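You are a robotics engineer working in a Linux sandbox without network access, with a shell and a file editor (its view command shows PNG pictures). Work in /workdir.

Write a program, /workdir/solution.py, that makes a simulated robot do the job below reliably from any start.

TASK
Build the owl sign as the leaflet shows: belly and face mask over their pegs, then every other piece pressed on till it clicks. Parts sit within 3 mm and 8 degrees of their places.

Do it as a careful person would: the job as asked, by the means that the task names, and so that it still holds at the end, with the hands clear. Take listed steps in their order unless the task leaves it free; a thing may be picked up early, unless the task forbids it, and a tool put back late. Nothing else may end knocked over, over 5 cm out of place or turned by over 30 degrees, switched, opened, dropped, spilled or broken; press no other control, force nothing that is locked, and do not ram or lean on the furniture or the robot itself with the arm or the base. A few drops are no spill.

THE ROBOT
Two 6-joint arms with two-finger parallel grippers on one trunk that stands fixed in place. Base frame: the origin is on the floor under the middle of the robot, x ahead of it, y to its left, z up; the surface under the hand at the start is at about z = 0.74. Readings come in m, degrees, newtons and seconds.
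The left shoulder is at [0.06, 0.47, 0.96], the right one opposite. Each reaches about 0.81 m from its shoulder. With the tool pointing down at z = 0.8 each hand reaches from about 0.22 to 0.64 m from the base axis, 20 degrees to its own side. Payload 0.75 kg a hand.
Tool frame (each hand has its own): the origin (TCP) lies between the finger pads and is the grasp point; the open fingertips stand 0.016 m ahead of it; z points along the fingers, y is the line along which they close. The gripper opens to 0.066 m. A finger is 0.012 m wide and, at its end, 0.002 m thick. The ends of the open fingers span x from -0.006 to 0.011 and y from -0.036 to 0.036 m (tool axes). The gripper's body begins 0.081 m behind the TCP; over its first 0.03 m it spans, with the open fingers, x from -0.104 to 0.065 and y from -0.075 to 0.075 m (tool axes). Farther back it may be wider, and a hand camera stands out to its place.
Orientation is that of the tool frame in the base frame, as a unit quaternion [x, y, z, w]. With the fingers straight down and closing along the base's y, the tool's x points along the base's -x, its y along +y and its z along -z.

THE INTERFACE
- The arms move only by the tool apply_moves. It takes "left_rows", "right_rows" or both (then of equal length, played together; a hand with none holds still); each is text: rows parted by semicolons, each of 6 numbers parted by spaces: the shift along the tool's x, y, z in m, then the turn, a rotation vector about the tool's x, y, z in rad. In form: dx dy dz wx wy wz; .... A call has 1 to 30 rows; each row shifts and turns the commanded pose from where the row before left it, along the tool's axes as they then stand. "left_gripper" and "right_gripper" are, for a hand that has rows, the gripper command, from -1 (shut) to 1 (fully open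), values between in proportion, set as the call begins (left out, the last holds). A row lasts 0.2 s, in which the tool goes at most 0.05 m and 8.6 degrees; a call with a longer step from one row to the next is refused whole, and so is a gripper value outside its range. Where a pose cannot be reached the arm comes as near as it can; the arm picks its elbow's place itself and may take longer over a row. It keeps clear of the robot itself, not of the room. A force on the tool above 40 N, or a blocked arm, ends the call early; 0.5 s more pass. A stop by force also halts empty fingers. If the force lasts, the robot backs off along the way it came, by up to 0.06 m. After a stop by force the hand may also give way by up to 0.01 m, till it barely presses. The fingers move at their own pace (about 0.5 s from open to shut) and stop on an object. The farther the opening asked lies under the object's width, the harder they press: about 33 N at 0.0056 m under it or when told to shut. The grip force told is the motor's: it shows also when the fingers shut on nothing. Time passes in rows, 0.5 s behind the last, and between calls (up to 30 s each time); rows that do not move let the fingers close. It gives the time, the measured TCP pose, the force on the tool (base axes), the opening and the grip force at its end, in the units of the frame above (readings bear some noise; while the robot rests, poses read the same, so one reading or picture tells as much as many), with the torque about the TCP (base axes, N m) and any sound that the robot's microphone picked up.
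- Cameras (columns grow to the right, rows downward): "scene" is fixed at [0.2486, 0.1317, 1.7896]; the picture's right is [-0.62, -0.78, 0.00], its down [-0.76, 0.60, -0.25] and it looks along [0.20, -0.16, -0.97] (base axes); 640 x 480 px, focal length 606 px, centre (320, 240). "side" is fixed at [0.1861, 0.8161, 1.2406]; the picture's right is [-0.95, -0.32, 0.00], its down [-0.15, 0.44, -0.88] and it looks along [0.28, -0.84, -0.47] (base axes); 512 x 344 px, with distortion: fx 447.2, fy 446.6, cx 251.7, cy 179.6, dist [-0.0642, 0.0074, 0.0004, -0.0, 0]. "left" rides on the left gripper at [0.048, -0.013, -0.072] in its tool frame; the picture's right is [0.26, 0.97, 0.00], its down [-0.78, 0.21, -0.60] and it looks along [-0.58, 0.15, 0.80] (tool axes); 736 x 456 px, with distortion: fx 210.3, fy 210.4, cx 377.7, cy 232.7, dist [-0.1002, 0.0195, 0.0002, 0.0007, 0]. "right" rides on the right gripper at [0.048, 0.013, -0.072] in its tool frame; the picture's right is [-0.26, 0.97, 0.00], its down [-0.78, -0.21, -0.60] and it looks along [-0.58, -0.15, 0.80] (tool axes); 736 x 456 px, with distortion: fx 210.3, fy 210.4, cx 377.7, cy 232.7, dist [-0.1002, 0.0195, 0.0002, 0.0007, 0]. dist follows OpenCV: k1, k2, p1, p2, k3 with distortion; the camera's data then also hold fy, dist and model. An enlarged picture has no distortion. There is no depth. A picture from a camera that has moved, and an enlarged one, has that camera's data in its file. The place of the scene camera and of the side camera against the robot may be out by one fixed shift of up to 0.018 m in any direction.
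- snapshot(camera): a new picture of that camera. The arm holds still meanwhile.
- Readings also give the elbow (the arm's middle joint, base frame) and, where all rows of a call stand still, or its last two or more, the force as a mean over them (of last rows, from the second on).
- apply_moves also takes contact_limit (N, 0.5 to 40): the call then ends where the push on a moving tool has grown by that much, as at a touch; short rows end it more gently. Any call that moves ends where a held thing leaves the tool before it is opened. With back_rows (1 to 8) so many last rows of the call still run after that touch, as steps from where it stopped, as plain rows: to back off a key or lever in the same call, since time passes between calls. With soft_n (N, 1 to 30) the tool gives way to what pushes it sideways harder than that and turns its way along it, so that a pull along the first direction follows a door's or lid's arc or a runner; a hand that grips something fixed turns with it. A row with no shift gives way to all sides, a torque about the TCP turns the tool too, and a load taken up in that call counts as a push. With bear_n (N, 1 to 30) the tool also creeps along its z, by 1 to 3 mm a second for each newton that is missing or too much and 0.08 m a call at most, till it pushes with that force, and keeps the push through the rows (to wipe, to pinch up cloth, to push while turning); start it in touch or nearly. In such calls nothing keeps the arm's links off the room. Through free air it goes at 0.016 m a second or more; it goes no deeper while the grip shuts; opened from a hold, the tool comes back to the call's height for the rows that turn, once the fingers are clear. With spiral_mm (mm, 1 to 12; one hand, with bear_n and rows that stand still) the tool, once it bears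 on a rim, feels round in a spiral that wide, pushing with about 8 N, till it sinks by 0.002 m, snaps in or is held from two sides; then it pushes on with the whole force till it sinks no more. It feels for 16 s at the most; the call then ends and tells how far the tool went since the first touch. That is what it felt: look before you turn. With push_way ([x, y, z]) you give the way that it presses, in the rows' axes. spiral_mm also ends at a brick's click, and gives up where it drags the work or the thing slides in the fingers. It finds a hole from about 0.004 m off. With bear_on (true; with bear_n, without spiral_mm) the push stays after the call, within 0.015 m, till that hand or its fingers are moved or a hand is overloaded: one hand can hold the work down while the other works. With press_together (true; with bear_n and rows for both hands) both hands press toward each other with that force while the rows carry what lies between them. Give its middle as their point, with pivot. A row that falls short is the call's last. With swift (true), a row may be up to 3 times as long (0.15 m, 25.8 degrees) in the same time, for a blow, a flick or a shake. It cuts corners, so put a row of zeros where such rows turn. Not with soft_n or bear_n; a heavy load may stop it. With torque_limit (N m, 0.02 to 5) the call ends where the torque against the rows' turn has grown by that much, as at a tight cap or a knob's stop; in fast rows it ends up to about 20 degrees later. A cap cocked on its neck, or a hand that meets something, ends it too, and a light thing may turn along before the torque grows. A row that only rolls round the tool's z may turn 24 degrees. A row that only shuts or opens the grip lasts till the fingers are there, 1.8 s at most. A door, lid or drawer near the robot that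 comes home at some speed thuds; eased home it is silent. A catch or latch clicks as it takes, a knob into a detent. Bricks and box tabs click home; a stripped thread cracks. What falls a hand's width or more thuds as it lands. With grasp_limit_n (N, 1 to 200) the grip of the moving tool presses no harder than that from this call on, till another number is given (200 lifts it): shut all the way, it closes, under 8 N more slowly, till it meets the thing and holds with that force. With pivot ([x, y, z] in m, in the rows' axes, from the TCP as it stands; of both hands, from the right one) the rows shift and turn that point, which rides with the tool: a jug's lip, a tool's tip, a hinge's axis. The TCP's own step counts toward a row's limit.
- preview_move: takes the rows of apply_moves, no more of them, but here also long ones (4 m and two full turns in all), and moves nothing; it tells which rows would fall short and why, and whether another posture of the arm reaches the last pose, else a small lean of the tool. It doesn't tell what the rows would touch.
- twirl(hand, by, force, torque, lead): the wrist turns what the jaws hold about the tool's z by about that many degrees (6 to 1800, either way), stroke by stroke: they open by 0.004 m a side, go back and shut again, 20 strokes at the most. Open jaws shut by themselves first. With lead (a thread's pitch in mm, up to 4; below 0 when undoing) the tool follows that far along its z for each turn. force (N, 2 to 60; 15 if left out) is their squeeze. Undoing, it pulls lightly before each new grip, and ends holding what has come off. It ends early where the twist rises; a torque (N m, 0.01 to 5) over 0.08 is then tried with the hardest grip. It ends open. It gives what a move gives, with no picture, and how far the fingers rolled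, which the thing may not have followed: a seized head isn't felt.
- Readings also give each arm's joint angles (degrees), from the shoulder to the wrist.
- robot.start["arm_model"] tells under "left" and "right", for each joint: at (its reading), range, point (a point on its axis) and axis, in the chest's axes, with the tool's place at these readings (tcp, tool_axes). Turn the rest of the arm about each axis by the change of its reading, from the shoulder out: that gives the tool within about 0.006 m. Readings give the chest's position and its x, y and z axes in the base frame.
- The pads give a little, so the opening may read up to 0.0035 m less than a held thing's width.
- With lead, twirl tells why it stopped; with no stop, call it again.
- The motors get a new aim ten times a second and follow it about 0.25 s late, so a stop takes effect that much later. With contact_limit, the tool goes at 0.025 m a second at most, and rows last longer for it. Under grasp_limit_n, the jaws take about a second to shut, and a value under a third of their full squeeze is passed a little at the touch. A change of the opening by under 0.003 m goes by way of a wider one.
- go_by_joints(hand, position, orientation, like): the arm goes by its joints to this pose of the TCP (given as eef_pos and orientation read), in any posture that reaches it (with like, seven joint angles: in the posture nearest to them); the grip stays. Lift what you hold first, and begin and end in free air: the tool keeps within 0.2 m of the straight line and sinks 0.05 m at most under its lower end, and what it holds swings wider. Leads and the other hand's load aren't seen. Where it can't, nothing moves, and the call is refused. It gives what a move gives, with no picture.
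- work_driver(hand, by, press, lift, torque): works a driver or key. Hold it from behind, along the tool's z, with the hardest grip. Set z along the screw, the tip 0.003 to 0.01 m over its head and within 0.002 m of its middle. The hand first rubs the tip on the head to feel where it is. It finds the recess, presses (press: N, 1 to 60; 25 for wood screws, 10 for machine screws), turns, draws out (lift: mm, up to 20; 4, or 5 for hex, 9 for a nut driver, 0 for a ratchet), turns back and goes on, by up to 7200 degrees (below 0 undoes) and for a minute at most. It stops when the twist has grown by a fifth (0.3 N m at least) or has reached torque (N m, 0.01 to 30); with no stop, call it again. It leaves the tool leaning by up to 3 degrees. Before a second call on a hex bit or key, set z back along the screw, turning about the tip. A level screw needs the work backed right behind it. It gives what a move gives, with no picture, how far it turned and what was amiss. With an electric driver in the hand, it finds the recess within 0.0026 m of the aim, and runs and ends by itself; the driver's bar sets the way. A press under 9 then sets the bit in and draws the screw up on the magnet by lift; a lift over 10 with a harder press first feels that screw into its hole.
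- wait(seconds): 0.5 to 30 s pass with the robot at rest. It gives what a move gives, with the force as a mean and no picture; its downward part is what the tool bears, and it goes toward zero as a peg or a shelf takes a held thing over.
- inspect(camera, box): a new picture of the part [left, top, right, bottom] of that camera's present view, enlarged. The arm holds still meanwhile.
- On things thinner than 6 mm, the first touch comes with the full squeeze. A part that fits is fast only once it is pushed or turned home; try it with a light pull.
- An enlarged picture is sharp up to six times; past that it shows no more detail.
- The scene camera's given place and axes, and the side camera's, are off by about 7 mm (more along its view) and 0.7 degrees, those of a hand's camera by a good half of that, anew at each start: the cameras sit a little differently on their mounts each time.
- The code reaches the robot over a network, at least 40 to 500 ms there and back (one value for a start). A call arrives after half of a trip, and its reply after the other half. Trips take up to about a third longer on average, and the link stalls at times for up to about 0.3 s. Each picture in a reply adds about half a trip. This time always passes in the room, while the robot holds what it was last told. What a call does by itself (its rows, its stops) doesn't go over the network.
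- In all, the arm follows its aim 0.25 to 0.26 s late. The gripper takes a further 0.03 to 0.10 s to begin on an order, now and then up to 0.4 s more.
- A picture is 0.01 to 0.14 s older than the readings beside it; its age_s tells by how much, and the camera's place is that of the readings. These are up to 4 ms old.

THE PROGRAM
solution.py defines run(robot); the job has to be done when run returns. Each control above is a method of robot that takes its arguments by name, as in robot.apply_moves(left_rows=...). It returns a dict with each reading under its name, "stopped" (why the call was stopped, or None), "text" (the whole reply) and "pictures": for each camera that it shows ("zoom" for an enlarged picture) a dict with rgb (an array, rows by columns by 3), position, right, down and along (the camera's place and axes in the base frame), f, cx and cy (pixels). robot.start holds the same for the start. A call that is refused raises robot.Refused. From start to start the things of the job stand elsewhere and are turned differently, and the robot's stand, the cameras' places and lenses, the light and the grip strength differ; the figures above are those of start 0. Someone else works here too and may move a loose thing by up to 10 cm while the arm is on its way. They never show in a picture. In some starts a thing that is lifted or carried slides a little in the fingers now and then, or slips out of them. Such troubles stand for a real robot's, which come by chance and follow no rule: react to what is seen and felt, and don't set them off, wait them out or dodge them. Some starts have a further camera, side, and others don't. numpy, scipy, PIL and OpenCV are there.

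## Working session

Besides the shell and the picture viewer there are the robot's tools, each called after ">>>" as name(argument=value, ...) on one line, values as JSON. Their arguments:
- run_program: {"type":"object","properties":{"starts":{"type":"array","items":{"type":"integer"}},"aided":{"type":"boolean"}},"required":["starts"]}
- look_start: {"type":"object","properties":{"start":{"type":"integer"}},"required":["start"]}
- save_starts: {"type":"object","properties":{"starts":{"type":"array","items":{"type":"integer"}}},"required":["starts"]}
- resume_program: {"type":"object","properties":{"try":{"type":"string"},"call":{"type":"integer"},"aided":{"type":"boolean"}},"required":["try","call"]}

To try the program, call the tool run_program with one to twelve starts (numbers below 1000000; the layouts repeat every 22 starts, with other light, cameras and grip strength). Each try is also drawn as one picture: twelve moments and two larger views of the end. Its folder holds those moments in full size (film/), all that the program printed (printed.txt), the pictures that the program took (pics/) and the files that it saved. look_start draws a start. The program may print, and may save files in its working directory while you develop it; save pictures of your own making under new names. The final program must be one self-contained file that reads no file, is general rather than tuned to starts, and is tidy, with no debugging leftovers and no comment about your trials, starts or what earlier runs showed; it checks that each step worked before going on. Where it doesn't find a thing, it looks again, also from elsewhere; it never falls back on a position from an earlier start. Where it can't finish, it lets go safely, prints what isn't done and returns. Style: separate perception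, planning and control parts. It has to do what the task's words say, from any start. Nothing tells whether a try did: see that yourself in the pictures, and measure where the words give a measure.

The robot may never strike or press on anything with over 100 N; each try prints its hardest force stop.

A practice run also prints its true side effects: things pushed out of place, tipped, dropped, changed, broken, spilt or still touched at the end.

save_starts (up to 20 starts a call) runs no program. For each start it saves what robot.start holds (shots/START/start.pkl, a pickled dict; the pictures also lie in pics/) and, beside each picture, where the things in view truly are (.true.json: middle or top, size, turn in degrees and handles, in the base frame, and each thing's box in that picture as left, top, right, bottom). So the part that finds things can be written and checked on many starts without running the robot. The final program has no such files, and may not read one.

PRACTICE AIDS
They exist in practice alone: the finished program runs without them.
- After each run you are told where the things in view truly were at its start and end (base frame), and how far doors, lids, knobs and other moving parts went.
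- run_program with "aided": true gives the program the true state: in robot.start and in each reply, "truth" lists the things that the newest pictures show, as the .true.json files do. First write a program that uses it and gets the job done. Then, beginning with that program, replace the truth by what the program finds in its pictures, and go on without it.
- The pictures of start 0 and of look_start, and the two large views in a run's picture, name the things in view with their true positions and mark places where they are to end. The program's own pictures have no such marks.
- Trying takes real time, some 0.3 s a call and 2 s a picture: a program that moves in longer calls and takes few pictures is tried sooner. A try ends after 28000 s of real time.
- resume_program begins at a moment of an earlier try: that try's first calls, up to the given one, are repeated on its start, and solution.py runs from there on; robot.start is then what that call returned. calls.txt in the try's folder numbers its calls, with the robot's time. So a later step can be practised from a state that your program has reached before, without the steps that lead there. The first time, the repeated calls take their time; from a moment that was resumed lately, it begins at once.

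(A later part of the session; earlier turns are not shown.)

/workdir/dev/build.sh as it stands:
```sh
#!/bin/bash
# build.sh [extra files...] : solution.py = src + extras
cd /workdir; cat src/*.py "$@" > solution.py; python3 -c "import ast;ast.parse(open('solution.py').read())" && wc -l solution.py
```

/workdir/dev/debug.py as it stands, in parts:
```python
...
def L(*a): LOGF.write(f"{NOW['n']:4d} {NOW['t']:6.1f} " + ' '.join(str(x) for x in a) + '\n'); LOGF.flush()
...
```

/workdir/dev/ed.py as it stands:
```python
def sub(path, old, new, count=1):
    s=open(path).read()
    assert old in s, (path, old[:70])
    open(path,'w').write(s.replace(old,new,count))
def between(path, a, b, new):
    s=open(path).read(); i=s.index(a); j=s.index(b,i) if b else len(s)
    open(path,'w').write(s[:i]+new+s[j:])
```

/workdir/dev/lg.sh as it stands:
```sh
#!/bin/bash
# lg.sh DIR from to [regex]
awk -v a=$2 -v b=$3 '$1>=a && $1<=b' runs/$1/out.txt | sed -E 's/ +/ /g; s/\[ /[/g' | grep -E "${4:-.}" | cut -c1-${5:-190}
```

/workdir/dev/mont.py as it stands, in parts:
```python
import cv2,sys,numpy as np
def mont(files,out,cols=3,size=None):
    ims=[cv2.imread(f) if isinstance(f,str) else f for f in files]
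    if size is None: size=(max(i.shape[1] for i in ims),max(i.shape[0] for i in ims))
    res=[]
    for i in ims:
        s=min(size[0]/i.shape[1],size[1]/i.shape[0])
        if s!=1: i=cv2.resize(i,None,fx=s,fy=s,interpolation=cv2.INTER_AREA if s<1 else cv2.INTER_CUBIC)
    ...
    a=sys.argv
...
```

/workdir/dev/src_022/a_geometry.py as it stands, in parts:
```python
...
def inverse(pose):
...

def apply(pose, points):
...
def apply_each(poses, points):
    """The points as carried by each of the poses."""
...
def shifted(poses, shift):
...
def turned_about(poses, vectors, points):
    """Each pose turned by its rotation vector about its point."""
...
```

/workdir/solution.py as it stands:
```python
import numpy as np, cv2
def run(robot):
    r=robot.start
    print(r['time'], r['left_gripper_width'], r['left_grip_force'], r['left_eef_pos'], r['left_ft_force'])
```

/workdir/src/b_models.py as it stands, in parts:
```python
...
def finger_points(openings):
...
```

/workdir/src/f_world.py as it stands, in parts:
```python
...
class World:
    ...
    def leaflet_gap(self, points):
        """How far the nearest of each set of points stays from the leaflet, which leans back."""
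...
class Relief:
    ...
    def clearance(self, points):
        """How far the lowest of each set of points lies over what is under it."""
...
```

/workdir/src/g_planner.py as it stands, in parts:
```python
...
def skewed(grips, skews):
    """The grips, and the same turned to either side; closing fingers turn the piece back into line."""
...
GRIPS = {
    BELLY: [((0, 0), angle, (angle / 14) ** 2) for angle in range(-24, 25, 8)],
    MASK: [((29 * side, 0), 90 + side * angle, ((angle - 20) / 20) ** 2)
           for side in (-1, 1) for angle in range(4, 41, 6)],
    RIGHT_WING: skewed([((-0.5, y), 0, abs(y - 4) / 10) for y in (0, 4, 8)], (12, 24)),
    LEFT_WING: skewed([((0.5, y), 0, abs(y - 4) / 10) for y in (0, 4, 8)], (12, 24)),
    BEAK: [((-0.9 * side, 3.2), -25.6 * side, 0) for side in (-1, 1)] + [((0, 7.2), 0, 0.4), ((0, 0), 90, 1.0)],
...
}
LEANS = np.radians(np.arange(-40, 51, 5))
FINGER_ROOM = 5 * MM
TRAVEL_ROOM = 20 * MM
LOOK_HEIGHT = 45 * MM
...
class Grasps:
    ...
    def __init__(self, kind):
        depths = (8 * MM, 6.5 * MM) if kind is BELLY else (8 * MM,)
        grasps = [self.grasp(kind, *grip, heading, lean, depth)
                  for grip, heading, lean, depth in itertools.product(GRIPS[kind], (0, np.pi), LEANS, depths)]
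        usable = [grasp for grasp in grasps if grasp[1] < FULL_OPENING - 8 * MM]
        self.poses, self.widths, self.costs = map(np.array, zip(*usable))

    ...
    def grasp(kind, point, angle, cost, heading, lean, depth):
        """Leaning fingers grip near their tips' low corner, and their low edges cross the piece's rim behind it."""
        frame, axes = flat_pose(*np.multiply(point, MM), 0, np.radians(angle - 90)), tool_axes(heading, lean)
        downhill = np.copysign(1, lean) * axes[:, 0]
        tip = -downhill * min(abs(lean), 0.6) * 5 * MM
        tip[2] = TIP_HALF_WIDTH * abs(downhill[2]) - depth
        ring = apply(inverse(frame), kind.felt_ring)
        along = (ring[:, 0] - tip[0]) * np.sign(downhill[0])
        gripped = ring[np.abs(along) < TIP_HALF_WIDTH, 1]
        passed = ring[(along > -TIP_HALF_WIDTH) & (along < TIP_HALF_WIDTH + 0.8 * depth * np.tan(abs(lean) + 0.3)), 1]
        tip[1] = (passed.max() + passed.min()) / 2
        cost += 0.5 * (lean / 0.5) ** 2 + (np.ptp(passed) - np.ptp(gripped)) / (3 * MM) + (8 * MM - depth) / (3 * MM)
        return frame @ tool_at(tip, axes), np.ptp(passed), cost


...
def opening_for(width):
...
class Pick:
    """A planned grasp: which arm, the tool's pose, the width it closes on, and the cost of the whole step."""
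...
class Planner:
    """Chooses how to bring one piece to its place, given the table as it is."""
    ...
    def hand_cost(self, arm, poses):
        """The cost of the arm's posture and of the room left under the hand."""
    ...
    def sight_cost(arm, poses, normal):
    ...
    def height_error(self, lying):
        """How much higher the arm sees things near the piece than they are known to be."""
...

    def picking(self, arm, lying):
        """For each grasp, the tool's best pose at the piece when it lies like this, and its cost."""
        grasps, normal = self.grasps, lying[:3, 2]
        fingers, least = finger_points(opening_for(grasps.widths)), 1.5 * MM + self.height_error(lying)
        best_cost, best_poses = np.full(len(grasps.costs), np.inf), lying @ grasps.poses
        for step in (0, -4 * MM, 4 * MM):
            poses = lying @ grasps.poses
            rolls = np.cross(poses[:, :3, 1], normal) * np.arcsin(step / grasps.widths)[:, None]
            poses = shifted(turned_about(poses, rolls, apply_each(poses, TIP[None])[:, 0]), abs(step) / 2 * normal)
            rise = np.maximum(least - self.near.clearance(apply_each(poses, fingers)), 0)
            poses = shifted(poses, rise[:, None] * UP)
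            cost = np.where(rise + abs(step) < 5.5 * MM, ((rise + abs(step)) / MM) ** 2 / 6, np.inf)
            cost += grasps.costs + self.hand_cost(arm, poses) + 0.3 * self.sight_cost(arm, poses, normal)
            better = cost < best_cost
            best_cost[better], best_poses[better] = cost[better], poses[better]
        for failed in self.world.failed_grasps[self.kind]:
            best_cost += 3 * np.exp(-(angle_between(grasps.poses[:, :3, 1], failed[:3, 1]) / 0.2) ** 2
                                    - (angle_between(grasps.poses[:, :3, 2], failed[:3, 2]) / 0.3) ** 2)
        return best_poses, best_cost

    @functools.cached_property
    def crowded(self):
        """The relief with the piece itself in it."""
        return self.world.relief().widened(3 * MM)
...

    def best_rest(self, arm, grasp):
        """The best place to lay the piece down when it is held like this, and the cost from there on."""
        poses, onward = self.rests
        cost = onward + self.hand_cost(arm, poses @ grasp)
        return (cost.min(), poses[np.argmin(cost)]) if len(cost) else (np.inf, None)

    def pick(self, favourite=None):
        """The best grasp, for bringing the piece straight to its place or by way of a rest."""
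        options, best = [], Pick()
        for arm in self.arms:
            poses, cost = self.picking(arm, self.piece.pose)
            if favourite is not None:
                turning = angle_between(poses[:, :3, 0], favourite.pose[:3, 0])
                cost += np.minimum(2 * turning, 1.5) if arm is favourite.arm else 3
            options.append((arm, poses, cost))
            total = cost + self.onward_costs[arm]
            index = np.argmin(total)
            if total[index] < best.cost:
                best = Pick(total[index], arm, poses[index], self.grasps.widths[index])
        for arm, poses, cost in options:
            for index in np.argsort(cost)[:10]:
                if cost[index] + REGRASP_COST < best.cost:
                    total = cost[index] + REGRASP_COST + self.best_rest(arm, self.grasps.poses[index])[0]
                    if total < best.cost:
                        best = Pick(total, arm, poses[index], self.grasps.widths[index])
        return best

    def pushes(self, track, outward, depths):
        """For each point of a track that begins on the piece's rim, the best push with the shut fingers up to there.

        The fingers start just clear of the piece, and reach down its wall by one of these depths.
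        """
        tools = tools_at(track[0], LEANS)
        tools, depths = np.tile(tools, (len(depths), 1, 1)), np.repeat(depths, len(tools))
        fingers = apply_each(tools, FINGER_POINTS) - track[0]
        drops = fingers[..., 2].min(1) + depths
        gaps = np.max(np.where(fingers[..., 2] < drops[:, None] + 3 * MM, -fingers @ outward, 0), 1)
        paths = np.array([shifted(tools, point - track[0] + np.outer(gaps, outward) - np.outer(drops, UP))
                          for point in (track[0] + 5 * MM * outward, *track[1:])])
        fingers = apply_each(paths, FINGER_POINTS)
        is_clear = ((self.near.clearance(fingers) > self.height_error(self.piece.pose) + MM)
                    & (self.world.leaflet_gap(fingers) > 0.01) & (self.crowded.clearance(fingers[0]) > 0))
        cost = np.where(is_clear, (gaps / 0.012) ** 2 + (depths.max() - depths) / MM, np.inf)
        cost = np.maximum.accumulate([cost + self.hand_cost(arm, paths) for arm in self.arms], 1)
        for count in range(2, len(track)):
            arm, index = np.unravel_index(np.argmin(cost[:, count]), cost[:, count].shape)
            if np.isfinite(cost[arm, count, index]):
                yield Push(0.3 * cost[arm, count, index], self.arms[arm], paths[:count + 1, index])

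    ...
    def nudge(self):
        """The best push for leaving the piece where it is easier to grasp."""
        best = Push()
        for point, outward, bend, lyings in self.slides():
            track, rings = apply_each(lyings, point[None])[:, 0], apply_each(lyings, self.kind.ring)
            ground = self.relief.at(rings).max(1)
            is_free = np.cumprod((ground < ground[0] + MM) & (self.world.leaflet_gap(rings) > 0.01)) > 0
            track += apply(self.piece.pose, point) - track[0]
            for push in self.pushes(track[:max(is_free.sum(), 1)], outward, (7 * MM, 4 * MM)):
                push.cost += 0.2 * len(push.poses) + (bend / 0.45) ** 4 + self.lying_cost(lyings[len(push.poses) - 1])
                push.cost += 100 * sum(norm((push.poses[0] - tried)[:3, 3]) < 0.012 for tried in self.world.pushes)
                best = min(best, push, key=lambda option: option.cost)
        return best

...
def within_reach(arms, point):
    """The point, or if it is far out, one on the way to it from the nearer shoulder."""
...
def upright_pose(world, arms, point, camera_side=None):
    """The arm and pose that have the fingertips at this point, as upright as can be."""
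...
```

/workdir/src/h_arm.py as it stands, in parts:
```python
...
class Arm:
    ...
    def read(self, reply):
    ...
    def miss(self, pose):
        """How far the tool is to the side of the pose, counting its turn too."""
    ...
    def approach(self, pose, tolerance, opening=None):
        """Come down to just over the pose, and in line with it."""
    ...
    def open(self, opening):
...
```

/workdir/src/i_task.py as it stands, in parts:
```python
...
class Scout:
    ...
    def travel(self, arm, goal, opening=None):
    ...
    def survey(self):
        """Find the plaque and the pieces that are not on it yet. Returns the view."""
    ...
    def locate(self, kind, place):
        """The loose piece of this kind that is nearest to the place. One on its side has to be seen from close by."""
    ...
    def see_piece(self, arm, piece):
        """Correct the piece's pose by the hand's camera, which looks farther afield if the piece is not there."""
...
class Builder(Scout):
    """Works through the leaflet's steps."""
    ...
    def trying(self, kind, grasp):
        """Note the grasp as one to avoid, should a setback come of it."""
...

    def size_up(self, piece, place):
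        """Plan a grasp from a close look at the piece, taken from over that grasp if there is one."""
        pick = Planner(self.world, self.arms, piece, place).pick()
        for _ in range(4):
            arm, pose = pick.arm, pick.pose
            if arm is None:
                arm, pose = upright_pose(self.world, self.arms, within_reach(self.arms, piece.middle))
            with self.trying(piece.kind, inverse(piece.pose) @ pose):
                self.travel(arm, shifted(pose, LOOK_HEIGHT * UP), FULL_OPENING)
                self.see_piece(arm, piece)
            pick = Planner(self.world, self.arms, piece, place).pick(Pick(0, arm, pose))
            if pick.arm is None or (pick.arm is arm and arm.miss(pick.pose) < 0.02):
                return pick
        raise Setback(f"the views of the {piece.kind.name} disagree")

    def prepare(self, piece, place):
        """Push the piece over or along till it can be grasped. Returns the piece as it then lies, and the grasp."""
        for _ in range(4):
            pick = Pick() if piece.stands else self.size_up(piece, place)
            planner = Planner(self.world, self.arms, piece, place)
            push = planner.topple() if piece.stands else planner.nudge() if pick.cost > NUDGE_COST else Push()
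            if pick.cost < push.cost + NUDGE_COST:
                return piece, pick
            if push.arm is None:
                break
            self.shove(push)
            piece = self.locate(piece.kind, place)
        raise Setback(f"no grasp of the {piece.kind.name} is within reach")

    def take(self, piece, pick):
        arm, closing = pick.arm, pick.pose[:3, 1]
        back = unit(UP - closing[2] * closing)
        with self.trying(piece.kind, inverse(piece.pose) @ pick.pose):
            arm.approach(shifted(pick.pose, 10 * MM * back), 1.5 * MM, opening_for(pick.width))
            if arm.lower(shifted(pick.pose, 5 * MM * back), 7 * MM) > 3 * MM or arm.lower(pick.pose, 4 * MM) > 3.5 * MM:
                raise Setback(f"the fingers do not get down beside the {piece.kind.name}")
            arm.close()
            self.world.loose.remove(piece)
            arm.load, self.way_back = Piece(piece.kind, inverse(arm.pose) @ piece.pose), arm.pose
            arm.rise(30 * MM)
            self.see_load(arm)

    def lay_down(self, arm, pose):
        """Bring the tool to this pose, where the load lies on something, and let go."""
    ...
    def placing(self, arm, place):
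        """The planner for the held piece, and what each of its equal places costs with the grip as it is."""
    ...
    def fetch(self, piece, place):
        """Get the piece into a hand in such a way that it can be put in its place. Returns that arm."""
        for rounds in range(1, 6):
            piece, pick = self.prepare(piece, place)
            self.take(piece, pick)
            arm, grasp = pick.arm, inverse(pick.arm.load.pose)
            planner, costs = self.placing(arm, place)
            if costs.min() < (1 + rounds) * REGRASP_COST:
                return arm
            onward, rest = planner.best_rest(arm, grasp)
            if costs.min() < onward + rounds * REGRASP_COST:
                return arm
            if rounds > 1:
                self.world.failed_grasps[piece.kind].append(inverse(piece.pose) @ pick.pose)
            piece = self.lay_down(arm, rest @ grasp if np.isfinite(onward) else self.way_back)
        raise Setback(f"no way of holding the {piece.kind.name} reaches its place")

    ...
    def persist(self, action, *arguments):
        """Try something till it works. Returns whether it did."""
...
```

```bash
cd /workdir && grep -h -A0 " nudge " runs/02[2358]_start*/out.txt | sed -E 's/ +/ /g' | wc -l; for d in runs/02[2358]_start*; do awk -v d=$d '/ nudge /{n=$0} /mv . shove<prepare/{ if(n!="") print d, n; n="" }' $d/out.txt; done | sed -E 's/ +/ /g; s/runs.//' | cut -c1-150; dev/lg.sh 028_start898 500 641 'piece|pick|SETB|STEP|load|close|DONE|find|nudge' 200
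```

```text
97
025_start672 109 210.9 nudge face mask 4.2 left [618.3 132.5 756.2] [681.5 122.7 756.2] lean 40
025_start678 495 1062.6 nudge branch 12.8 right [ 740.3 -245.1 751.6] [ 708.2 -257.5 751.6] lean 45
025_start679 104 254.2 nudge face mask 7.4 left [740.7 255.3 747. ] [695.4 224. 747. ] lean 40
028_start449 178 385.8 nudge left wing 92.8 left [642.8 21.3 748.5] [658.3 41. 748.5] lean 50
028_start449 201 444.9 nudge left wing 92.6 left [674.1 65.9 746.2] [660.5 44.9 746.2] lean 50
028_start449 223 504.2 nudge left wing 199.0 left [643. 29. 748.4] [660. 47. 748.4] lean 50
028_start892 110 214.5 nudge face mask 4.9 left [603.9 115.9 754.4] [658.6 151.1 754.4] lean 40
028_start892 160 325.8 nudge face mask 16.0 left [629.8 94.4 745.1] [660.9 110.6 745.1] lean 40
028_start898 456 943.0 nudge branch 12.7 right [ 750.2 -241.4 749.5] [ 718.1 -253.9 749.5] lean 40
028_start898 473 999.7 nudge branch 25.4 right [ 694.9 -113.8 747.7] [ 693. -178.8 747.7] lean 40
028_start898 535 1139.3 nudge branch 15.2 right [ 690.9 -141.1 746.6] [ 689.7 -186.1 746.6] lean 50
 500 1060.1 === SETBACK branch the right arm did not get through: stopped in row 5 (right hand): the held thing left the tool; the commanded pose is now the measured one
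 503 1064.8 === STEP branch
 509 1073.3 pick branch cost 25.2 right q [23. 64. 49. 16. 31. 150.] tip [-43.9 3.7 0.1] lean -37 w 50.8 0.7s
 512 1085.6 piece branch see_piece<size_up<prepare merit 0.95 moved [0.5 -2. 1.9 -0.2 -2.7 0.2] at [694.9 -216.2 752.7] tilt 0.8 0.2s
 512 1085.6 pick branch cost 24.9 right q [24. 68. 39. 8. 38. 158.] tip [-58.6 6.3 -2.2] lean -34 w 39.6 0.9s
 512 1085.6 nudge branch 12.1 right [703. -126. 748.5] [696.1 -190.7 748.5] lean 40
 519 1102.7 close r moved [-0.5 2.7 -1.1 0.6 0. 0.2] F [0. -0.7 1.3] w 0.2
 520 1105.0 === SETBACK branch the branch is not in the hand
 523 1109.7 === STEP branch
 529 1119.8 pick branch cost 5.5 right q [15. 62. 47. 17. 50. 89.] tip [13.3 0. -3.7] lean -21 w 20.0 0.4s
 531 1129.0 piece branch see_piece<size_up<prepare merit 0.91 moved [5.8 -3.7 -10.8 -2.9 6.2 -0.9] at [687.7 -233.5 750.3] tilt 2.0 0.5s
 531 1129.0 pick branch cost 24.1 right q [11. 65. 45. 29. 52. -59.] tip [28.7 2.4 -1.7] lean 33 w 36.4 0.9s
 534 1139.3 piece branch see_piece<size_up<prepare merit 0.60 moved [2.6 0.3 -3.1 1. -0.8 0.3] at [690.2 -233.2 747.2] tilt 0.7 2.3s
 535 1139.3 find see_piece<size_up<prepare
 535 1139.3 pick branch cost inf 0.5s
 535 1139.3 nudge branch 15.2 right [690.9 -141.1 746.6] [689.7 -186.1 746.6] lean 50
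 551 1172.8 pick branch cost 7.7 right q [11. 67. 37. 11. 63. 91.] tip [38.7 0. -4.7] lean -16 w 20.0 0.4s
 553 1181.9 piece branch see_piece<size_up<prepare merit 0.92 moved [5.2 -3.1 -8.3 -2.2 -0.8 -0.9] at [688.8 -267.5 750.9] tilt 1.1 0.2s
 553 1181.9 pick branch cost 25.8 right q [22. 65. 43. -29. 56. -107.] tip [40.8 1.9 -3.9] lean -25 w 46.1 1.0s
 556 1194.0 piece branch see_piece<size_up<prepare merit 0.86 moved [-1. -0.9 -0.5 0.5 -1. -0. ] at [687.8 -268.4 750.4] tilt 0.6 1.0s
 556 1194.0 pick branch cost 9.4 right q [13. 66. 38. 3. 61. 96.] tip [39.1 0. -4.9] lean -9 w 20.0 0.4s
 559 1206.4 piece branch see_piece<size_up<prepare merit 0.91 moved [0.9 1.4 0.8 -0.9 0.6 0. ] at [688.7 -267. 751.3] tilt 1.4 0.3s
 559 1206.4 pick branch cost 25.7 right q [22. 65. 43. -30. 56. -107.] tip [40.8 1.9 -3.9] lean -26 w 46.1 0.9s
 562 1218.7 piece branch see_piece<size_up<prepare merit 0.85 moved [-1. -1.3 -0.7 0.7 0. -0.1] at [687.7 -268.2 750.5] tilt 0.7 1.6s
 562 1218.7 pick branch cost 22.2 right q [3. 67. 46. 45. 57. -105.] tip [38.5 3.2 -1.1] lean 44 w 28.9 0.8s
 562 1218.7 === SETBACK branch the views of the branch disagree
 565 1225.8 === STEP branch
 571 1235.6 pick branch cost 7.7 right q [11. 66. 37. 12. 63. 91.] tip [38.7 0. -4.7] lean -16 w 20.0 0.4s
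 573 1244.5 piece branch see_piece<size_up<prepare merit 0.90 moved [5.4 -2.9 -7.9 -2.1 -1.1 -0.9] at [689. -267.3 751.3] tilt 0.8 0.3s
 573 1244.5 pick branch cost 25.6 right q [22. 65. 44. -29. 56. -107.] tip [40.8 1.9 -3.9] lean -25 w 46.1 0.9s
 576 1256.5 piece branch see_piece<size_up<prepare merit 0.88 moved [-1.3 -1.2 -1.3 0.8 -1.3 0.1] at [687.7 -268.4 750. ] tilt 1.1 0.3s
 576 1256.5 pick branch cost 10.0 right q [13. 65. 40. 4. 59. 95.] tip [39.1 0. -4.1] lean -10 w 20.0 0.5s
 579 1268.1 piece branch see_piece<size_up<prepare merit 0.91 moved [0.7 1.5 1.3 -1.4 1.3 -0.1] at [688.3 -267. 751.3] tilt 1.3 0.2s
 579 1268.1 pick branch cost 25.6 right q [22. 65. 44. -30. 56. -107.] tip [40.8 1.9 -3.9] lean -26 w 46.1 1.1s
 582 1280.5 piece branch see_piece<size_up<prepare merit 0.85 moved [-0.5 -1.1 -0.6 0.8 0. -0. ] at [687.8 -268.1 750.7] tilt 0.6 2.3s
 582 1280.5 pick branch cost 22.2 right q [23. 68. 36. -30. 63. -96.] tip [41.3 1.6 -3.9] lean -25 w 35.0 0.9s
 582 1280.5 nudge branch 10.4 right [717.8 -320.1 746.8] [664.8 -326.9 746.8] lean 30
 591 1321.4 close r moved [3.3 1.6 2.3 1.8 -2. -3. ] F [10.5 4.9 2.6] w 30.1
 593 1323.7 load branch sup 0.96 n 214 e 0.22 moved [-1.2 -3.5 -10. -15.5 -22.5 9.2] tilt 27.6 tip [37.6 -0.3 -4.3] 2.3s
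 604 1344.9 pick branch cost 0.5 right q [27. 42. 87. 15. 33. 130.] tip [13.4 0. -6.3] lean -20 w 20.0 0.6s
 607 1355.6 piece branch see_piece<size_up<prepare merit -0.00 moved [-8.9 -7.1 -20. -0.1 0.1 1.7] at [533.4 -182.9 740.3] tilt 0.2 1.3s
 608 1355.6 find see_piece<size_up<prepare branch 0.93 [527.9 -176.6 758.9] t2 n[-0. 0. 1.]
 608 1355.6 piece branch see_piece<size_up<prepare merit 0.93 moved [-0. -0. -0. 0. 0. -0.] at [527.8 -173.9 758.8] tilt 1.5 0.2s
 608 1355.6 pick branch cost 1.2 right q [26. 43. 86. 19. 39. 107.] tip [13.4 -0. -6.3] lean -20 w 20.0 0.5s
 610 1361.4 piece branch see_piece<size_up<prepare merit 0.90 moved [0.1 -0.1 0.1 0.2 1.2 0.1] at [527.9 -174. 759. ] tilt 0.3 0.3s
 610 1361.4 pick branch cost 0.5 right q [25. 43. 84. 20. 41. 107.] tip [13.4 0. -6.3] lean -20 w 20.0 0.5s
 619 1375.2 close r moved [-0.1 0.4 -0.1 0.3 0.1 -0.1] F [-0.6 -0.6 6.2] w 18.9
 621 1377.4 load branch sup 0.98 n 207 e 0.25 moved [-0.1 -1.5 0.3 1.7 -2.3 -0.6] tilt 2.8 tip [10.7 -0. -5.5] 0.1s
 623 1382.8 load branch sup 1.00 n 212 e 0.17 moved [-0. 3.2 -0.1 -2.9 -0.8 0.6] tilt 3.5 tip [13.6 -0.2 -6.1] 0.1s
 639 1402.3 === DONE branch
```

```bash
cd /workdir && cat dev/exp12.py dev/ed.py; python3 - <<'E'
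exec(open('/workdir/dev/lib.py').read())
r=LEFT_WING.ring/MM
for y in range(-20,26,3):
    xs=np.arange(-25,25,.05); ins=xs[LEFT_WING.shape(np.c_[xs,np.full_like(xs,y)])<0]; print(y,round(ins.min(),1),round(ins.max(),1),round(np.ptp(ins),1))
print(LEFT_WING.middle/MM)
E
```

```text
def w_build(self):
    self.persist(self.overview); self.persist(self.calibrate, self.arms[0]); self.arms = self.arms[:1] + self.arms[1:]
    kind, place = STEPS[2]
    def snap(arm, tag):
        view = arm.look(apply(arm.pose, TIP + np.array([(x, y, 0) for x in (-.04, .03) for y in (-.045, .045)])))
        overlay(tag, view, [kind.model], P[0].pose)
    P = []
    def close(arm):
        snap(arm, 'a'); L('tip', apply(inverse(P[0].pose) @ arm.pose, TIP) * 1e3)
        arm.play([np.eye(4)] * 6, 0.0, grasp_limit_n=6); snap(arm, 'b'); L('w', arm.opening * 1e3)
        arm.play([np.eye(4)] * 3, 0.0, grasp_limit_n=200); snap(arm, 'c'); L('w', arm.opening * 1e3)
    Arm.close = close
    def go():
        try: piece, pick = self.prepare(self.locate(kind, place), place); P[:] = [piece]; self.take(piece, pick); self.lay_down(pick.arm, self.way_back)
        except Setback as e: L('=== SETBACK', e); raise
    self.persist(go); return []
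Builder.build = w_build; ATTEMPTS = 1
def sub(path, old, new, count=1):
    s=open(path).read()
    assert old in s, (path, old[:70])
    open(path,'w').write(s.replace(old,new,count))
def between(path, a, b, new):
    s=open(path).read(); i=s.index(a); j=s.index(b,i) if b else len(s)
    open(path,'w').write(s[:i]+new+s[j:])
-20 -13.8 13.8 27.6
-17 -15.2 14.2 29.4
-14 -16.2 14.6 30.8
-11 -16.2 15.0 31.3
-8 -16.2 15.4 31.7
-5 -16.2 15.8 32.0
-2 -16.2 16.2 32.4
1 -16.1 16.6 32.8
4 -16.1 17.0 33.2
7 -16.1 17.4 33.6
10 -16.1 17.5 33.6
13 -16.1 17.0 33.1
16 -15.7 16.4 32.1
19 -14.2 15.8 30.0
22 -12.5 15.2 27.7
25 -10.9 14.6 25.5
[ 0.42 -0.11  0.  ]
```

```bash
cd /workdir && sed -n 1,110p src/a_geometry.py
```

```text
import contextlib
import copy
import functools
import itertools

import numpy as np
import cv2
from scipy.ndimage import maximum_filter1d
from scipy.optimize import least_squares, lsq_linear
from scipy.spatial.transform import Rotation

MM = 0.001
UP = np.array([0.0, 0.0, 1.0])


# ----------------------------------------------------------------------------
# Geometry: poses are 4 x 4 matrices, lengths are metres, angles are radians
# ----------------------------------------------------------------------------

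def turn(vector):
    return cv2.Rodrigues(np.asarray(vector, float))[0]


def turn_vector(matrix):
    return Rotation.from_matrix(matrix).as_rotvec()


def make_pose(position=(0, 0, 0), axes=np.eye(3)):
    pose = np.zeros(np.shape(axes)[:-2] + (4, 4))
    pose[..., :3, :3], pose[..., :3, 3], pose[..., 3, 3] = axes, position, 1
    return pose


def flat_pose(x, y, z, yaw=0.0):
    return make_pose((x, y, z), turn(yaw * UP))


def inverse(pose):
    return np.linalg.inv(pose)


def apply(pose, points):
    return np.asarray(points) @ pose[:3, :3].T + pose[:3, 3]


def apply_each(poses, points):
    """The points as carried by each of the poses."""
    return points @ np.swapaxes(poses[..., :3, :3], -1, -2) + poses[..., None, :3, 3]


def shifted(poses, shift):
    poses = np.array(poses)
    poses[..., :3, 3] += shift
    return poses


def nudged(pose, step):
    """The pose shifted by step[:3] and turned about its own origin by step[3:]."""
    return make_pose(pose[:3, 3] + step[:3], turn(step[3:]) @ pose[:3, :3])


def difference(pose, base):
    """The step that nudges base onto pose."""
    return np.r_[pose[:3, 3] - base[:3, 3], turn_vector(pose[:3, :3] @ base[:3, :3].T)]


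def subdivided(poses, shift, angle=0.11):
    """The poses with more between them, so that no step is longer than shift or turns by more than angle."""
    finer = [poses[0]]
    for before, after in zip(poses, poses[1:]):
        step = difference(after, before)
        count = 1 + int(max(norm(step[:3]) / shift, norm(step[3:]) / angle))
        finer += [nudged(before, step * (k + 1) / count) for k in range(count)]
    return np.array(finer)


def turned_about(poses, vectors, points):
    """Each pose turned by its rotation vector about its point."""
    turns = Rotation.from_rotvec(vectors).as_matrix()
    poses = np.array(poses)
    poses[..., :3, 3] = points + np.einsum("...ij,...j->...i", turns, poses[..., :3, 3] - points)
    poses[..., :3, :3] = turns @ poses[..., :3, :3]
    return poses


def yaw_of(pose):
    return np.arctan2(pose[1, 0] - pose[0, 1], pose[0, 0] + pose[1, 1])


def tilt_of(pose):
    return np.arccos(np.clip(pose[2, 2], -1, 1))


def levelled(pose):
    return flat_pose(*pose[:3, 3], yaw_of(pose))


def angle_between(a, b):
    return np.arccos(np.clip(np.sum(unit(a) * unit(b), -1), -1, 1))


def wrapped(angle):
    return (angle + np.pi) % (2 * np.pi) - np.pi


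def norm(vectors):
    return np.linalg.norm(vectors, axis=-1)


def unit(vectors):
```

```bash
cd /workdir && cp -r src dev/src_028 && python3 - <<'E'
exec(open('dev/ed.py').read())
g='src/g_planner.py'
sub(g,'''    RIGHT_WING: skewed([((-0.5, y), 0, abs(y - 4) / 10) for y in (0, 4, 8)], (12, 24)),
    LEFT_WING: skewed([((0.5, y), 0, abs(y - 4) / 10) for y in (0, 4, 8)], (12, 24)),''',
'''    RIGHT_WING: skewed([((-0.5, y), 0, cost) for y, cost in ((1, 6), (5, 0.5), (8, 0))], (12, 24)),
    LEFT_WING: skewed([((0.5, y), 0, cost) for y, cost in ((1, 6), (5, 0.5), (8, 0))], (12, 24)),''')
sub(g,'''LEANS = np.radians(np.arange(-40, 51, 5))
''','''LEANS, GRASP_LEANS = np.radians(np.arange(-40, 51, 5)), np.radians(np.arange(-45, 61, 5))
''')
sub(g,'''itertools.product(GRIPS[kind], (0, np.pi), LEANS, depths)]''','''itertools.product(GRIPS[kind], (0, np.pi), GRASP_LEANS, depths)]''')
sub(g,'''(along < TIP_HALF_WIDTH + 0.8 * depth * np.tan(abs(lean) + 0.3)), 1]''','''(along < TIP_HALF_WIDTH + 0.8 * depth * np.tan(abs(lean) + 0.3)), 1]''')
between(g,'''    def picking(self, arm, lying):''','''        for failed in self.world.failed_grasps''','''    def picking(self, arm, lying):
        """For each grasp, the tool's best pose at the piece when it lies like this, and its cost.

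        To keep the fingers off what is beside the piece, one may be higher than the other, or nearer to it.
        """
        grasps, normal = self.grasps, lying[:3, 2]
        fingers, least = finger_points(opening_for(grasps.widths)), 1.5 * MM + self.height_error(lying)
        best_cost, best_poses = np.full(len(grasps.costs), np.inf), lying @ grasps.poses
        for step in (0, -4 * MM, 4 * MM):
            poses = lying @ grasps.poses
            rolls = np.cross(poses[:, :3, 1], normal) * np.arcsin(step / grasps.widths)[:, None]
            poses = shifted(turned_about(poses, rolls, apply_each(poses, TIP[None])[:, 0]), abs(step) / 2 * normal)
            for aside in (0, -2.5 * MM, 2.5 * MM):
                moved = shifted(poses, aside * poses[:, :3, 1])
                rise = np.maximum(least - self.near.clearance(apply_each(moved, fingers)), 0)
                moved, lost = shifted(moved, rise[:, None] * UP), (rise + abs(step)) / MM
                cost = np.where(lost < 5.5, lost ** 2 / 6, np.inf) + grasps.costs + abs(aside) / (2 * MM)
                hopeful = cost < best_cost
                cost[hopeful] += (self.hand_cost(arm, moved[hopeful])
                                  + 0.3 * self.sight_cost(arm, moved[hopeful], normal))
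                better = cost < best_cost
                best_cost[better], best_poses[better] = cost[better], moved[better]
''')
between(g,'''    def best_rest(self, arm, grasp):''','''    def pick(self''','''    def best_rest(self, arm, grasp):
        """The cost from the best place to lay the piece down when it is held like this, and the tool's pose there.

        A piece that is held at too steep a lean for lying flat is set down on its far end.
        """
        lean = np.arcsin(-grasp[2, 0])
        grasp = turned_about(grasp, (lean - np.clip(lean, LEANS[1], LEANS[-2])) * grasp[:3, 1], apply(grasp, TIP))
        poses, onward = self.rests
        cost = onward + self.hand_cost(arm, poses @ grasp)
        return (cost.min(), poses[np.argmin(cost)] @ grasp) if len(cost) else (np.inf, None)

''')
sub(g,'''            is_free = np.cumprod((ground < ground[0] + MM) & (self.world.leaflet_gap(rings) > 0.01)) > 0''',
'''            gaps = self.world.leaflet_gap(rings)
            is_free = np.cumprod((ground < ground[0] + MM) & (gaps > min(8 * MM, gaps[0] - MM))) > 0''')
sub(g,'''(self.world.leaflet_gap(fingers) > 0.01)''','''(self.world.leaflet_gap(fingers) > 5 * MM)''')
t='src/i_task.py'
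sub(t,'''self.lay_down(arm, rest @ grasp if np.isfinite(onward) else self.way_back)''','''self.lay_down(arm, rest if np.isfinite(onward) else self.way_back)''')
between(t,'''    def size_up(self, piece, place):''','''    def prepare(self''','''    def size_up(self, piece, place):
        """Plan a grasp from a close look at the piece, taken from over that grasp if there is one."""
        pick, picks = Planner(self.world, self.arms, piece, place).pick(), []
        for _ in range(3):
            arm, pose = pick.arm, pick.pose
            if arm is None:
                arm, pose = upright_pose(self.world, self.arms, within_reach(self.arms, piece.middle))
            with self.trying(piece.kind, inverse(piece.pose) @ pose):
                self.travel(arm, shifted(pose, LOOK_HEIGHT * UP), FULL_OPENING)
                self.see_piece(arm, piece)
            pick = Planner(self.world, self.arms, piece, place).pick(Pick(0, arm, pose))
            if pick.arm is None or (pick.arm is arm and arm.miss(pick.pose) < 0.02):
                return pick
            picks.append(pick)
        return min(picks, key=lambda option: option.cost)

''')
sub(t,'''        with self.trying(piece.kind, inverse(piece.pose) @ pick.pose):
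            arm.approach(''','''        with self.trying(piece.kind, inverse(piece.pose) @ pick.pose):
            if arm.miss(pick.pose) > 0.02:
                self.travel(arm, shifted(pick.pose, LOOK_HEIGHT * UP), FULL_OPENING)
            arm.approach(''')
E
time python3 dev/t13.py
```

```text
0 bel:l3(-5) fac:l0(-5) lef:l4(-5) rig:r0(-10) bea:r0(-10) eye:r0(-20) eye:r0(-10) moo:l4(-25) bra:r0(5)  6.2s
1 bel:l14R(45,16) fac:l5R(-5) lef:l3(-30) rig:r1(-5) bea:r4R(-25) eye:r0(-20) eye:r0(-10) moo:r2(-30) bra:r0(-5)  6.6s
2 bel:l1(-15) fac:l5R(-5) lef:l0(-10) rig:r5R(10) bea:r1(-30) eye:r3(-40) eye:r1(-35) moo:l7R(0) bra:r4R(-20)  7.6s
3 bel:l6(-25) fac:l9R(5) lef:l2(-30) rig:r0(-20) bea:r5R(-10) eye:r2(-40) eye:r1(-30) moo:l11R(-35,71) bra:r4R(-25)  7.3s
4 bel:l6(-40) fac:l0(-15) lef:l4R(-10) rig:r1(-35) bea:l1(-25) eye:r1(-20) eye:r1(-30) moo:l6R(-15) bra:r2(-10)  6.0s
5 bel:l6(5) fac:l5R(-25) lef:l0R(-0) rig:r4R(-5) bea:l4R(-10) eye:r4R(-15) eye:r2(-40) moo:l4(-30) bra:r1(-20)  7.4s
6 bel:l6R(10) fac:l6R(-0) lef:r6R(-30) rig:r0R(-0) bea:r0(-15) eye:r0(-20) eye:r2(-40) moo:l13R(40,87) bra:r2(-10)  6.4s
7 bel:l6R(10) fac:l0(-15) lef:l2(-30) rig:r7(-35) bea:r2(-30) eye:r2(-35) eye:r4(-40) moo:l3(-35) bra:r0(-10)  5.6s
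8 bel:l1R(-15) fac:l6R(-25) lef:l0(-10) rig:r3(-15) bea:l8R(40) eye:r3(-40) eye:r1(-35) moo:l6R(-5) bra:r1(-5)  6.2s
9 bel:l5R(-0) fac:l1(-25) lef:l16R(55,0) rig:r0(-0) bea:r0(-15) eye:r0R(-0) eye:r4(-45) moo:l0(10) bra:r0(10)  5.2s
10 bel:l3(15) fac:l0(-0) lef:l7R(40) rig:r15(40,156) bea:r1(-30) eye:r1(-30) eye:r1(-35) moo:l7(-35) bra:r0(5)  6.2s
11 bel:l3(-25) fac:l5R(-15) lef:l1(-25) rig:r1(-25) bea:r2(-35) eye:r5R(-0) eye:r1(-35) moo:l6R(-5) bra:r1(-10)  5.6s
12 bel:l3(-25) fac:l16(40,130) lef:l1(-20) rig:r2(-0) bea:r1(-20) eye:r6(-35) eye:r1(-20) moo:l5R(-5) bra:r1(-0)  5.2s
13 bel:l2(-25) fac:l5(-35) lef:l3(-35) rig:r3(-30) bea:r5(-30) eye:r1(-30) eye:r0(-20) moo:l4(-30) bra:r5R(10)  5.9s
14 bel:l1(-15) fac:l3(-25) lef:l0(-10) rig:r1(-20) bea:r5(-35) eye:r8(-35) eye:r1(-35) moo:l11R(-45,173) bra:r2(-5)  5.7s
15 bel:l6R(10) fac:l16R(40,124) lef:l3(-35) rig:r0R(-0) bea:r5R(35) eye:r2(-30) eye:r0(-5) moo:l5R(10) bra:r0R(-0)  6.3s
16 bel:l1(-15) fac:l1(-35) lef:l0(-10) rig:r4R(10) bea:r5R(-15) eye:l1(-25) eye:r1(-35) moo:l10R(35,63) bra:r0(-10)  5.6s
17 bel:l14R(45,8) fac:l5(-30) lef:l1(-20) rig:r2(-0) bea:r5R(-40) eye:r0(5) eye:r0(-15) moo:l1(-15) bra:r6R(-0)  6.2s
18 bel:l2(-25) fac:l8(40) lef:r4R(-0) rig:r6R(-0) bea:r5R(-10) eye:r5R(-0) eye:r3(-40) moo:l8R(10) bra:r32R(45,42)  9.0s
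19 bel:l4(-35) fac:l22R(-45,50) lef:l2(-35) rig:r2(-30) bea:r1(-35) eye:r6(-35) eye:r1(-35) moo:l6R(10) bra:r0(-10)  5.8s
20 bel:l6(-0) fac:l4(-25) lef:l0(5) rig:r1(-20) bea:r2(20) eye:r1(-35) eye:r1(-30) moo:l0(-10) bra:r0R(-0)  4.8s
21 bel:l1(-10) fac:l1(-30) lef:l0(-15) rig:r2(-20) bea:r5R(-20) eye:r3(-40) eye:r1(-35) moo:l5R(5) bra:r6R(-5)  5.8s
real	2m28.118s
user	2m20.408s
sys	0m5.320s
```

```bash
cd /workdir && cat > dev/exp14.py <<'E'
def w_build(self):
    self.persist(self.overview); self.persist(self.calibrate, self.arms[0])
    kind, place = STEPS[2]
    def go(last):
        try:
            piece, pick = self.prepare(self.locate(kind, place), place); self.take(piece, pick); arm = pick.arm
            onward, rest = self.placing(arm, place)[0].best_rest(arm, inverse(arm.load.pose)); L('rest', onward)
            self.lay_down(arm, rest if last else self.way_back)
        except Setback as e: L('=== SETBACK', e); raise
    for i in range(3): self.persist(go, i == 2)
    self.survey(); return []
Builder.build = w_build; ATTEMPTS = 1
E
dev/build.sh dev/debug.py dev/exp14.py
```

```text
2233 solution.py
```

>>> run_program(starts=[449,669,9,889,911,933], aided=true)

```text
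start 449: the program ran to its end; ended at 255 s after 119 calls; force stops 0; side effects: none; picture: runs/034_start449/film.png
truly, at the start (base frame, m): owl plaque middle [0.432, -0.11, 0.764], turned 62.0 degrees; owl belly middle [0.46, 0.097, 0.754], turned 74.0 degrees; owl face mask middle [0.452, 0.261, 0.754], turned -1.0 degrees; owl branch middle [0.618, -0.323, 0.754], turned 0.0 degrees; owl right wing middle [0.458, -0.419, 0.753], turned -178.0 degrees; owl left wing middle [0.645, 0.056, 0.751], turned -118.0 degrees; owl beak middle [0.615, -0.241, 0.754], turned 60.0 degrees; owl eye middle [0.372, -0.296, 0.754], turned -17.0 degrees; owl eye middle [0.63, -0.134, 0.752], turned -103.0 degrees; owl moon middle [0.403, 0.188, 0.754], turned 78.0 degrees; beige work board middle [0.492, -0.072, 0.744], turned -92.0 degrees
truly, at the end (base frame, m): owl plaque middle [0.432, -0.111, 0.764], turned 62.0 degrees; owl belly middle [0.46, 0.097, 0.754], turned 74.0 degrees; owl face mask middle [0.452, 0.261, 0.754], turned -1.0 degrees; owl branch middle [0.618, -0.323, 0.754], turned 0.0 degrees; owl right wing middle [0.458, -0.419, 0.753], turned -178.0 degrees; owl left wing middle [0.309, -0.008, 0.745], turned 150.0 degrees; owl beak middle [0.615, -0.241, 0.754], turned 60.0 degrees; owl eye middle [0.372, -0.296, 0.754], turned -17.0 degrees; owl eye middle [0.63, -0.134, 0.752], turned -103.0 degrees; owl moon middle [0.403, 0.188, 0.754], turned 78.0 degrees
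The owl sign is built.

start 669: the program ran to its end; ended at 261 s after 126 calls; force stops 0; side effects: none; picture: runs/034_start669/film.png
truly, at the start (base frame, m): owl plaque middle [0.432, -0.11, 0.764], turned 62.0 degrees; owl belly middle [0.46, 0.097, 0.754], turned 74.0 degrees; owl face mask middle [0.452, 0.261, 0.754], turned -1.0 degrees; owl branch middle [0.618, -0.323, 0.754], turned 0.0 degrees; owl right wing middle [0.459, -0.419, 0.753], turned -178.0 degrees; owl left wing middle [0.645, 0.056, 0.751], turned -118.0 degrees; owl beak middle [0.615, -0.241, 0.754], turned 60.0 degrees; owl eye middle [0.372, -0.296, 0.754], turned -17.0 degrees; owl eye middle [0.63, -0.134, 0.752], turned -103.0 degrees; owl moon middle [0.403, 0.189, 0.754], turned 78.0 degrees; beige work board middle [0.492, -0.072, 0.744], turned -92.0 degrees
truly, at the end (base frame, m): owl plaque middle [0.432, -0.11, 0.764], turned 62.0 degrees; owl belly middle [0.46, 0.097, 0.754], turned 74.0 degrees; owl face mask middle [0.452, 0.261, 0.754], turned -1.0 degrees; owl branch middle [0.618, -0.323, 0.754], turned 0.0 degrees; owl right wing middle [0.459, -0.419, 0.753], turned -178.0 degrees; owl left wing middle [0.303, 0.021, 0.745], turned 121.0 degrees; owl beak middle [0.615, -0.241, 0.754], turned 60.0 degrees; owl eye middle [0.372, -0.296, 0.754], turned -17.0 degrees; owl eye middle [0.63, -0.134, 0.752], turned -103.0 degrees; owl moon middle [0.403, 0.189, 0.754], turned 78.0 degrees
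The owl sign is built.

start 9: the program ran to its end; ended at 263 s after 117 calls; force stops 0; side effects: none; picture: runs/034_start9/film.png
truly, at the start (base frame, m): owl plaque middle [0.432, -0.11, 0.764], turned 62.0 degrees; owl belly middle [0.46, 0.097, 0.754], turned 74.0 degrees; owl face mask middle [0.452, 0.261, 0.754], turned -1.0 degrees; owl branch middle [0.618, -0.323, 0.754], turned 0.0 degrees; owl right wing middle [0.458, -0.419, 0.753], turned -178.0 degrees; owl left wing middle [0.645, 0.056, 0.751], turned -118.0 degrees; owl beak middle [0.615, -0.241, 0.754], turned 60.0 degrees; owl eye middle [0.372, -0.296, 0.754], turned -17.0 degrees; owl eye middle [0.63, -0.134, 0.752], turned -103.0 degrees; owl moon middle [0.403, 0.188, 0.754], turned 78.0 degrees; beige work board middle [0.492, -0.072, 0.744], turned -92.0 degrees
truly, at the end (base frame, m): owl plaque middle [0.432, -0.11, 0.764], turned 62.0 degrees; owl belly middle [0.46, 0.097, 0.754], turned 74.0 degrees; owl face mask middle [0.452, 0.261, 0.754], turned -1.0 degrees; owl branch middle [0.618, -0.323, 0.754], turned 0.0 degrees; owl right wing middle [0.458, -0.419, 0.753], turned -178.0 degrees; owl left wing middle [0.265, 0.002, 0.745], turned 120.0 degrees; owl beak middle [0.615, -0.241, 0.754], turned 60.0 degrees; owl eye middle [0.372, -0.296, 0.754], turned -17.0 degrees; owl eye middle [0.63, -0.134, 0.752], turned -103.0 degrees; owl moon middle [0.403, 0.188, 0.754], turned 78.0 degrees
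The owl sign is built.

start 889: the program ran to its end; ended at 258 s after 117 calls; force stops 0; side effects: none; picture: runs/034_start889/film.png
truly, at the start (base frame, m): owl plaque middle [0.432, -0.11, 0.764], turned 62.0 degrees; owl belly middle [0.46, 0.097, 0.754], turned 74.0 degrees; owl face mask middle [0.452, 0.261, 0.754], turned -1.0 degrees; owl branch middle [0.618, -0.323, 0.754], turned 0.0 degrees; owl right wing middle [0.458, -0.419, 0.753], turned -178.0 degrees; owl left wing middle [0.645, 0.056, 0.751], turned -118.0 degrees; owl beak middle [0.615, -0.241, 0.754], turned 60.0 degrees; owl eye middle [0.372, -0.296, 0.754], turned -17.0 degrees; owl eye middle [0.63, -0.134, 0.752], turned -103.0 degrees; owl moon middle [0.403, 0.188, 0.754], turned 78.0 degrees; beige work board middle [0.492, -0.072, 0.744], turned -92.0 degrees
truly, at the end (base frame, m): owl plaque middle [0.432, -0.11, 0.764], turned 62.0 degrees; owl belly middle [0.46, 0.097, 0.754], turned 74.0 degrees; owl face mask middle [0.452, 0.261, 0.754], turned -1.0 degrees; owl branch middle [0.618, -0.323, 0.754], turned 0.0 degrees; owl right wing middle [0.458, -0.419, 0.753], turned -178.0 degrees; owl left wing middle [0.303, 0.031, 0.745], turned 119.0 degrees; owl beak middle [0.615, -0.241, 0.754], turned 60.0 degrees; owl eye middle [0.372, -0.296, 0.754], turned -17.0 degrees; owl eye middle [0.63, -0.134, 0.752], turned -103.0 degrees; owl moon middle [0.403, 0.188, 0.754], turned 78.0 degrees
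The owl sign is built.

start 911: the program ran to its end; ended at 299 s after 109 calls; force stops 0; side effects: none; picture: runs/034_start911/film.png
truly, at the start (base frame, m): owl plaque middle [0.432, -0.11, 0.764], turned 62.0 degrees; owl belly middle [0.46, 0.097, 0.754], turned 74.0 degrees; owl face mask middle [0.452, 0.261, 0.754], turned -1.0 degrees; owl branch middle [0.618, -0.323, 0.754], turned 0.0 degrees; owl right wing middle [0.458, -0.419, 0.753], turned -178.0 degrees; owl left wing middle [0.645, 0.056, 0.751], turned -118.0 degrees; owl beak middle [0.615, -0.241, 0.754], turned 60.0 degrees; owl eye middle [0.372, -0.296, 0.754], turned -17.0 degrees; owl eye middle [0.63, -0.134, 0.752], turned -103.0 degrees; owl moon middle [0.403, 0.188, 0.754], turned 78.0 degrees; beige work board middle [0.492, -0.072, 0.744], turned -92.0 degrees
truly, at the end (base frame, m): owl plaque middle [0.432, -0.11, 0.764], turned 62.0 degrees; owl belly middle [0.46, 0.097, 0.754], turned 74.0 degrees; owl face mask middle [0.452, 0.261, 0.754], turned -1.0 degrees; owl branch middle [0.618, -0.323, 0.754], turned 0.0 degrees; owl right wing middle [0.458, -0.419, 0.753], turned -178.0 degrees; owl left wing middle [0.263, 0.024, 0.745], turned 122.0 degrees; owl beak middle [0.615, -0.241, 0.754], turned 60.0 degrees; owl eye middle [0.372, -0.296, 0.754], turned -17.0 degrees; owl eye middle [0.63, -0.134, 0.752], turned -103.0 degrees; owl moon middle [0.403, 0.188, 0.754], turned 78.0 degrees
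Setback: the left arm did not get through: stopped in row 8 (left hand): the held thing left the tool; the commanded pose is now the measured one.
Setback: the left arm did not get through: stopped in row 8 (left hand): the held thing left the tool; the commanded pose is now the measured one.
The owl sign is built.

start 933: the program ran to its end; ended at 226 s after 96 calls; force stops 0; side effects: none; picture: runs/034_start933/film.png
truly, at the start (base frame, m): owl plaque middle [0.432, -0.11, 0.764], turned 62.0 degrees; owl belly middle [0.46, 0.097, 0.754], turned 74.0 degrees; owl face mask middle [0.452, 0.261, 0.754], turned -1.0 degrees; owl branch middle [0.618, -0.323, 0.754], turned 0.0 degrees; owl right wing middle [0.458, -0.419, 0.753], turned -178.0 degrees; owl left wing middle [0.645, 0.056, 0.751], turned -118.0 degrees; owl beak middle [0.615, -0.241, 0.754], turned 60.0 degrees; owl eye middle [0.372, -0.296, 0.754], turned -17.0 degrees; owl eye middle [0.63, -0.134, 0.752], turned -103.0 degrees; owl moon middle [0.403, 0.188, 0.754], turned 78.0 degrees; beige work board middle [0.492, -0.072, 0.744], turned -92.0 degrees
truly, at the end (base frame, m): owl plaque middle [0.432, -0.111, 0.764], turned 62.0 degrees; owl belly middle [0.46, 0.097, 0.754], turned 74.0 degrees; owl face mask middle [0.452, 0.261, 0.754], turned -1.0 degrees; owl branch middle [0.618, -0.323, 0.754], turned 0.0 degrees; owl right wing middle [0.458, -0.419, 0.753], turned -178.0 degrees; owl left wing middle [0.689, 0.028, 0.745], turned -121.0 degrees; owl beak middle [0.615, -0.241, 0.754], turned 60.0 degrees; owl eye middle [0.372, -0.296, 0.754], turned -17.0 degrees; owl eye middle [0.63, -0.134, 0.752], turned -103.0 degrees; owl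 moon middle [0.403, 0.188, 0.754], turned 78.0 degrees
Setback: the left arm did not get through: stopped in row 3 (left hand): the held thing left the tool; the commanded pose is now the measured one.
The owl sign is built.
```

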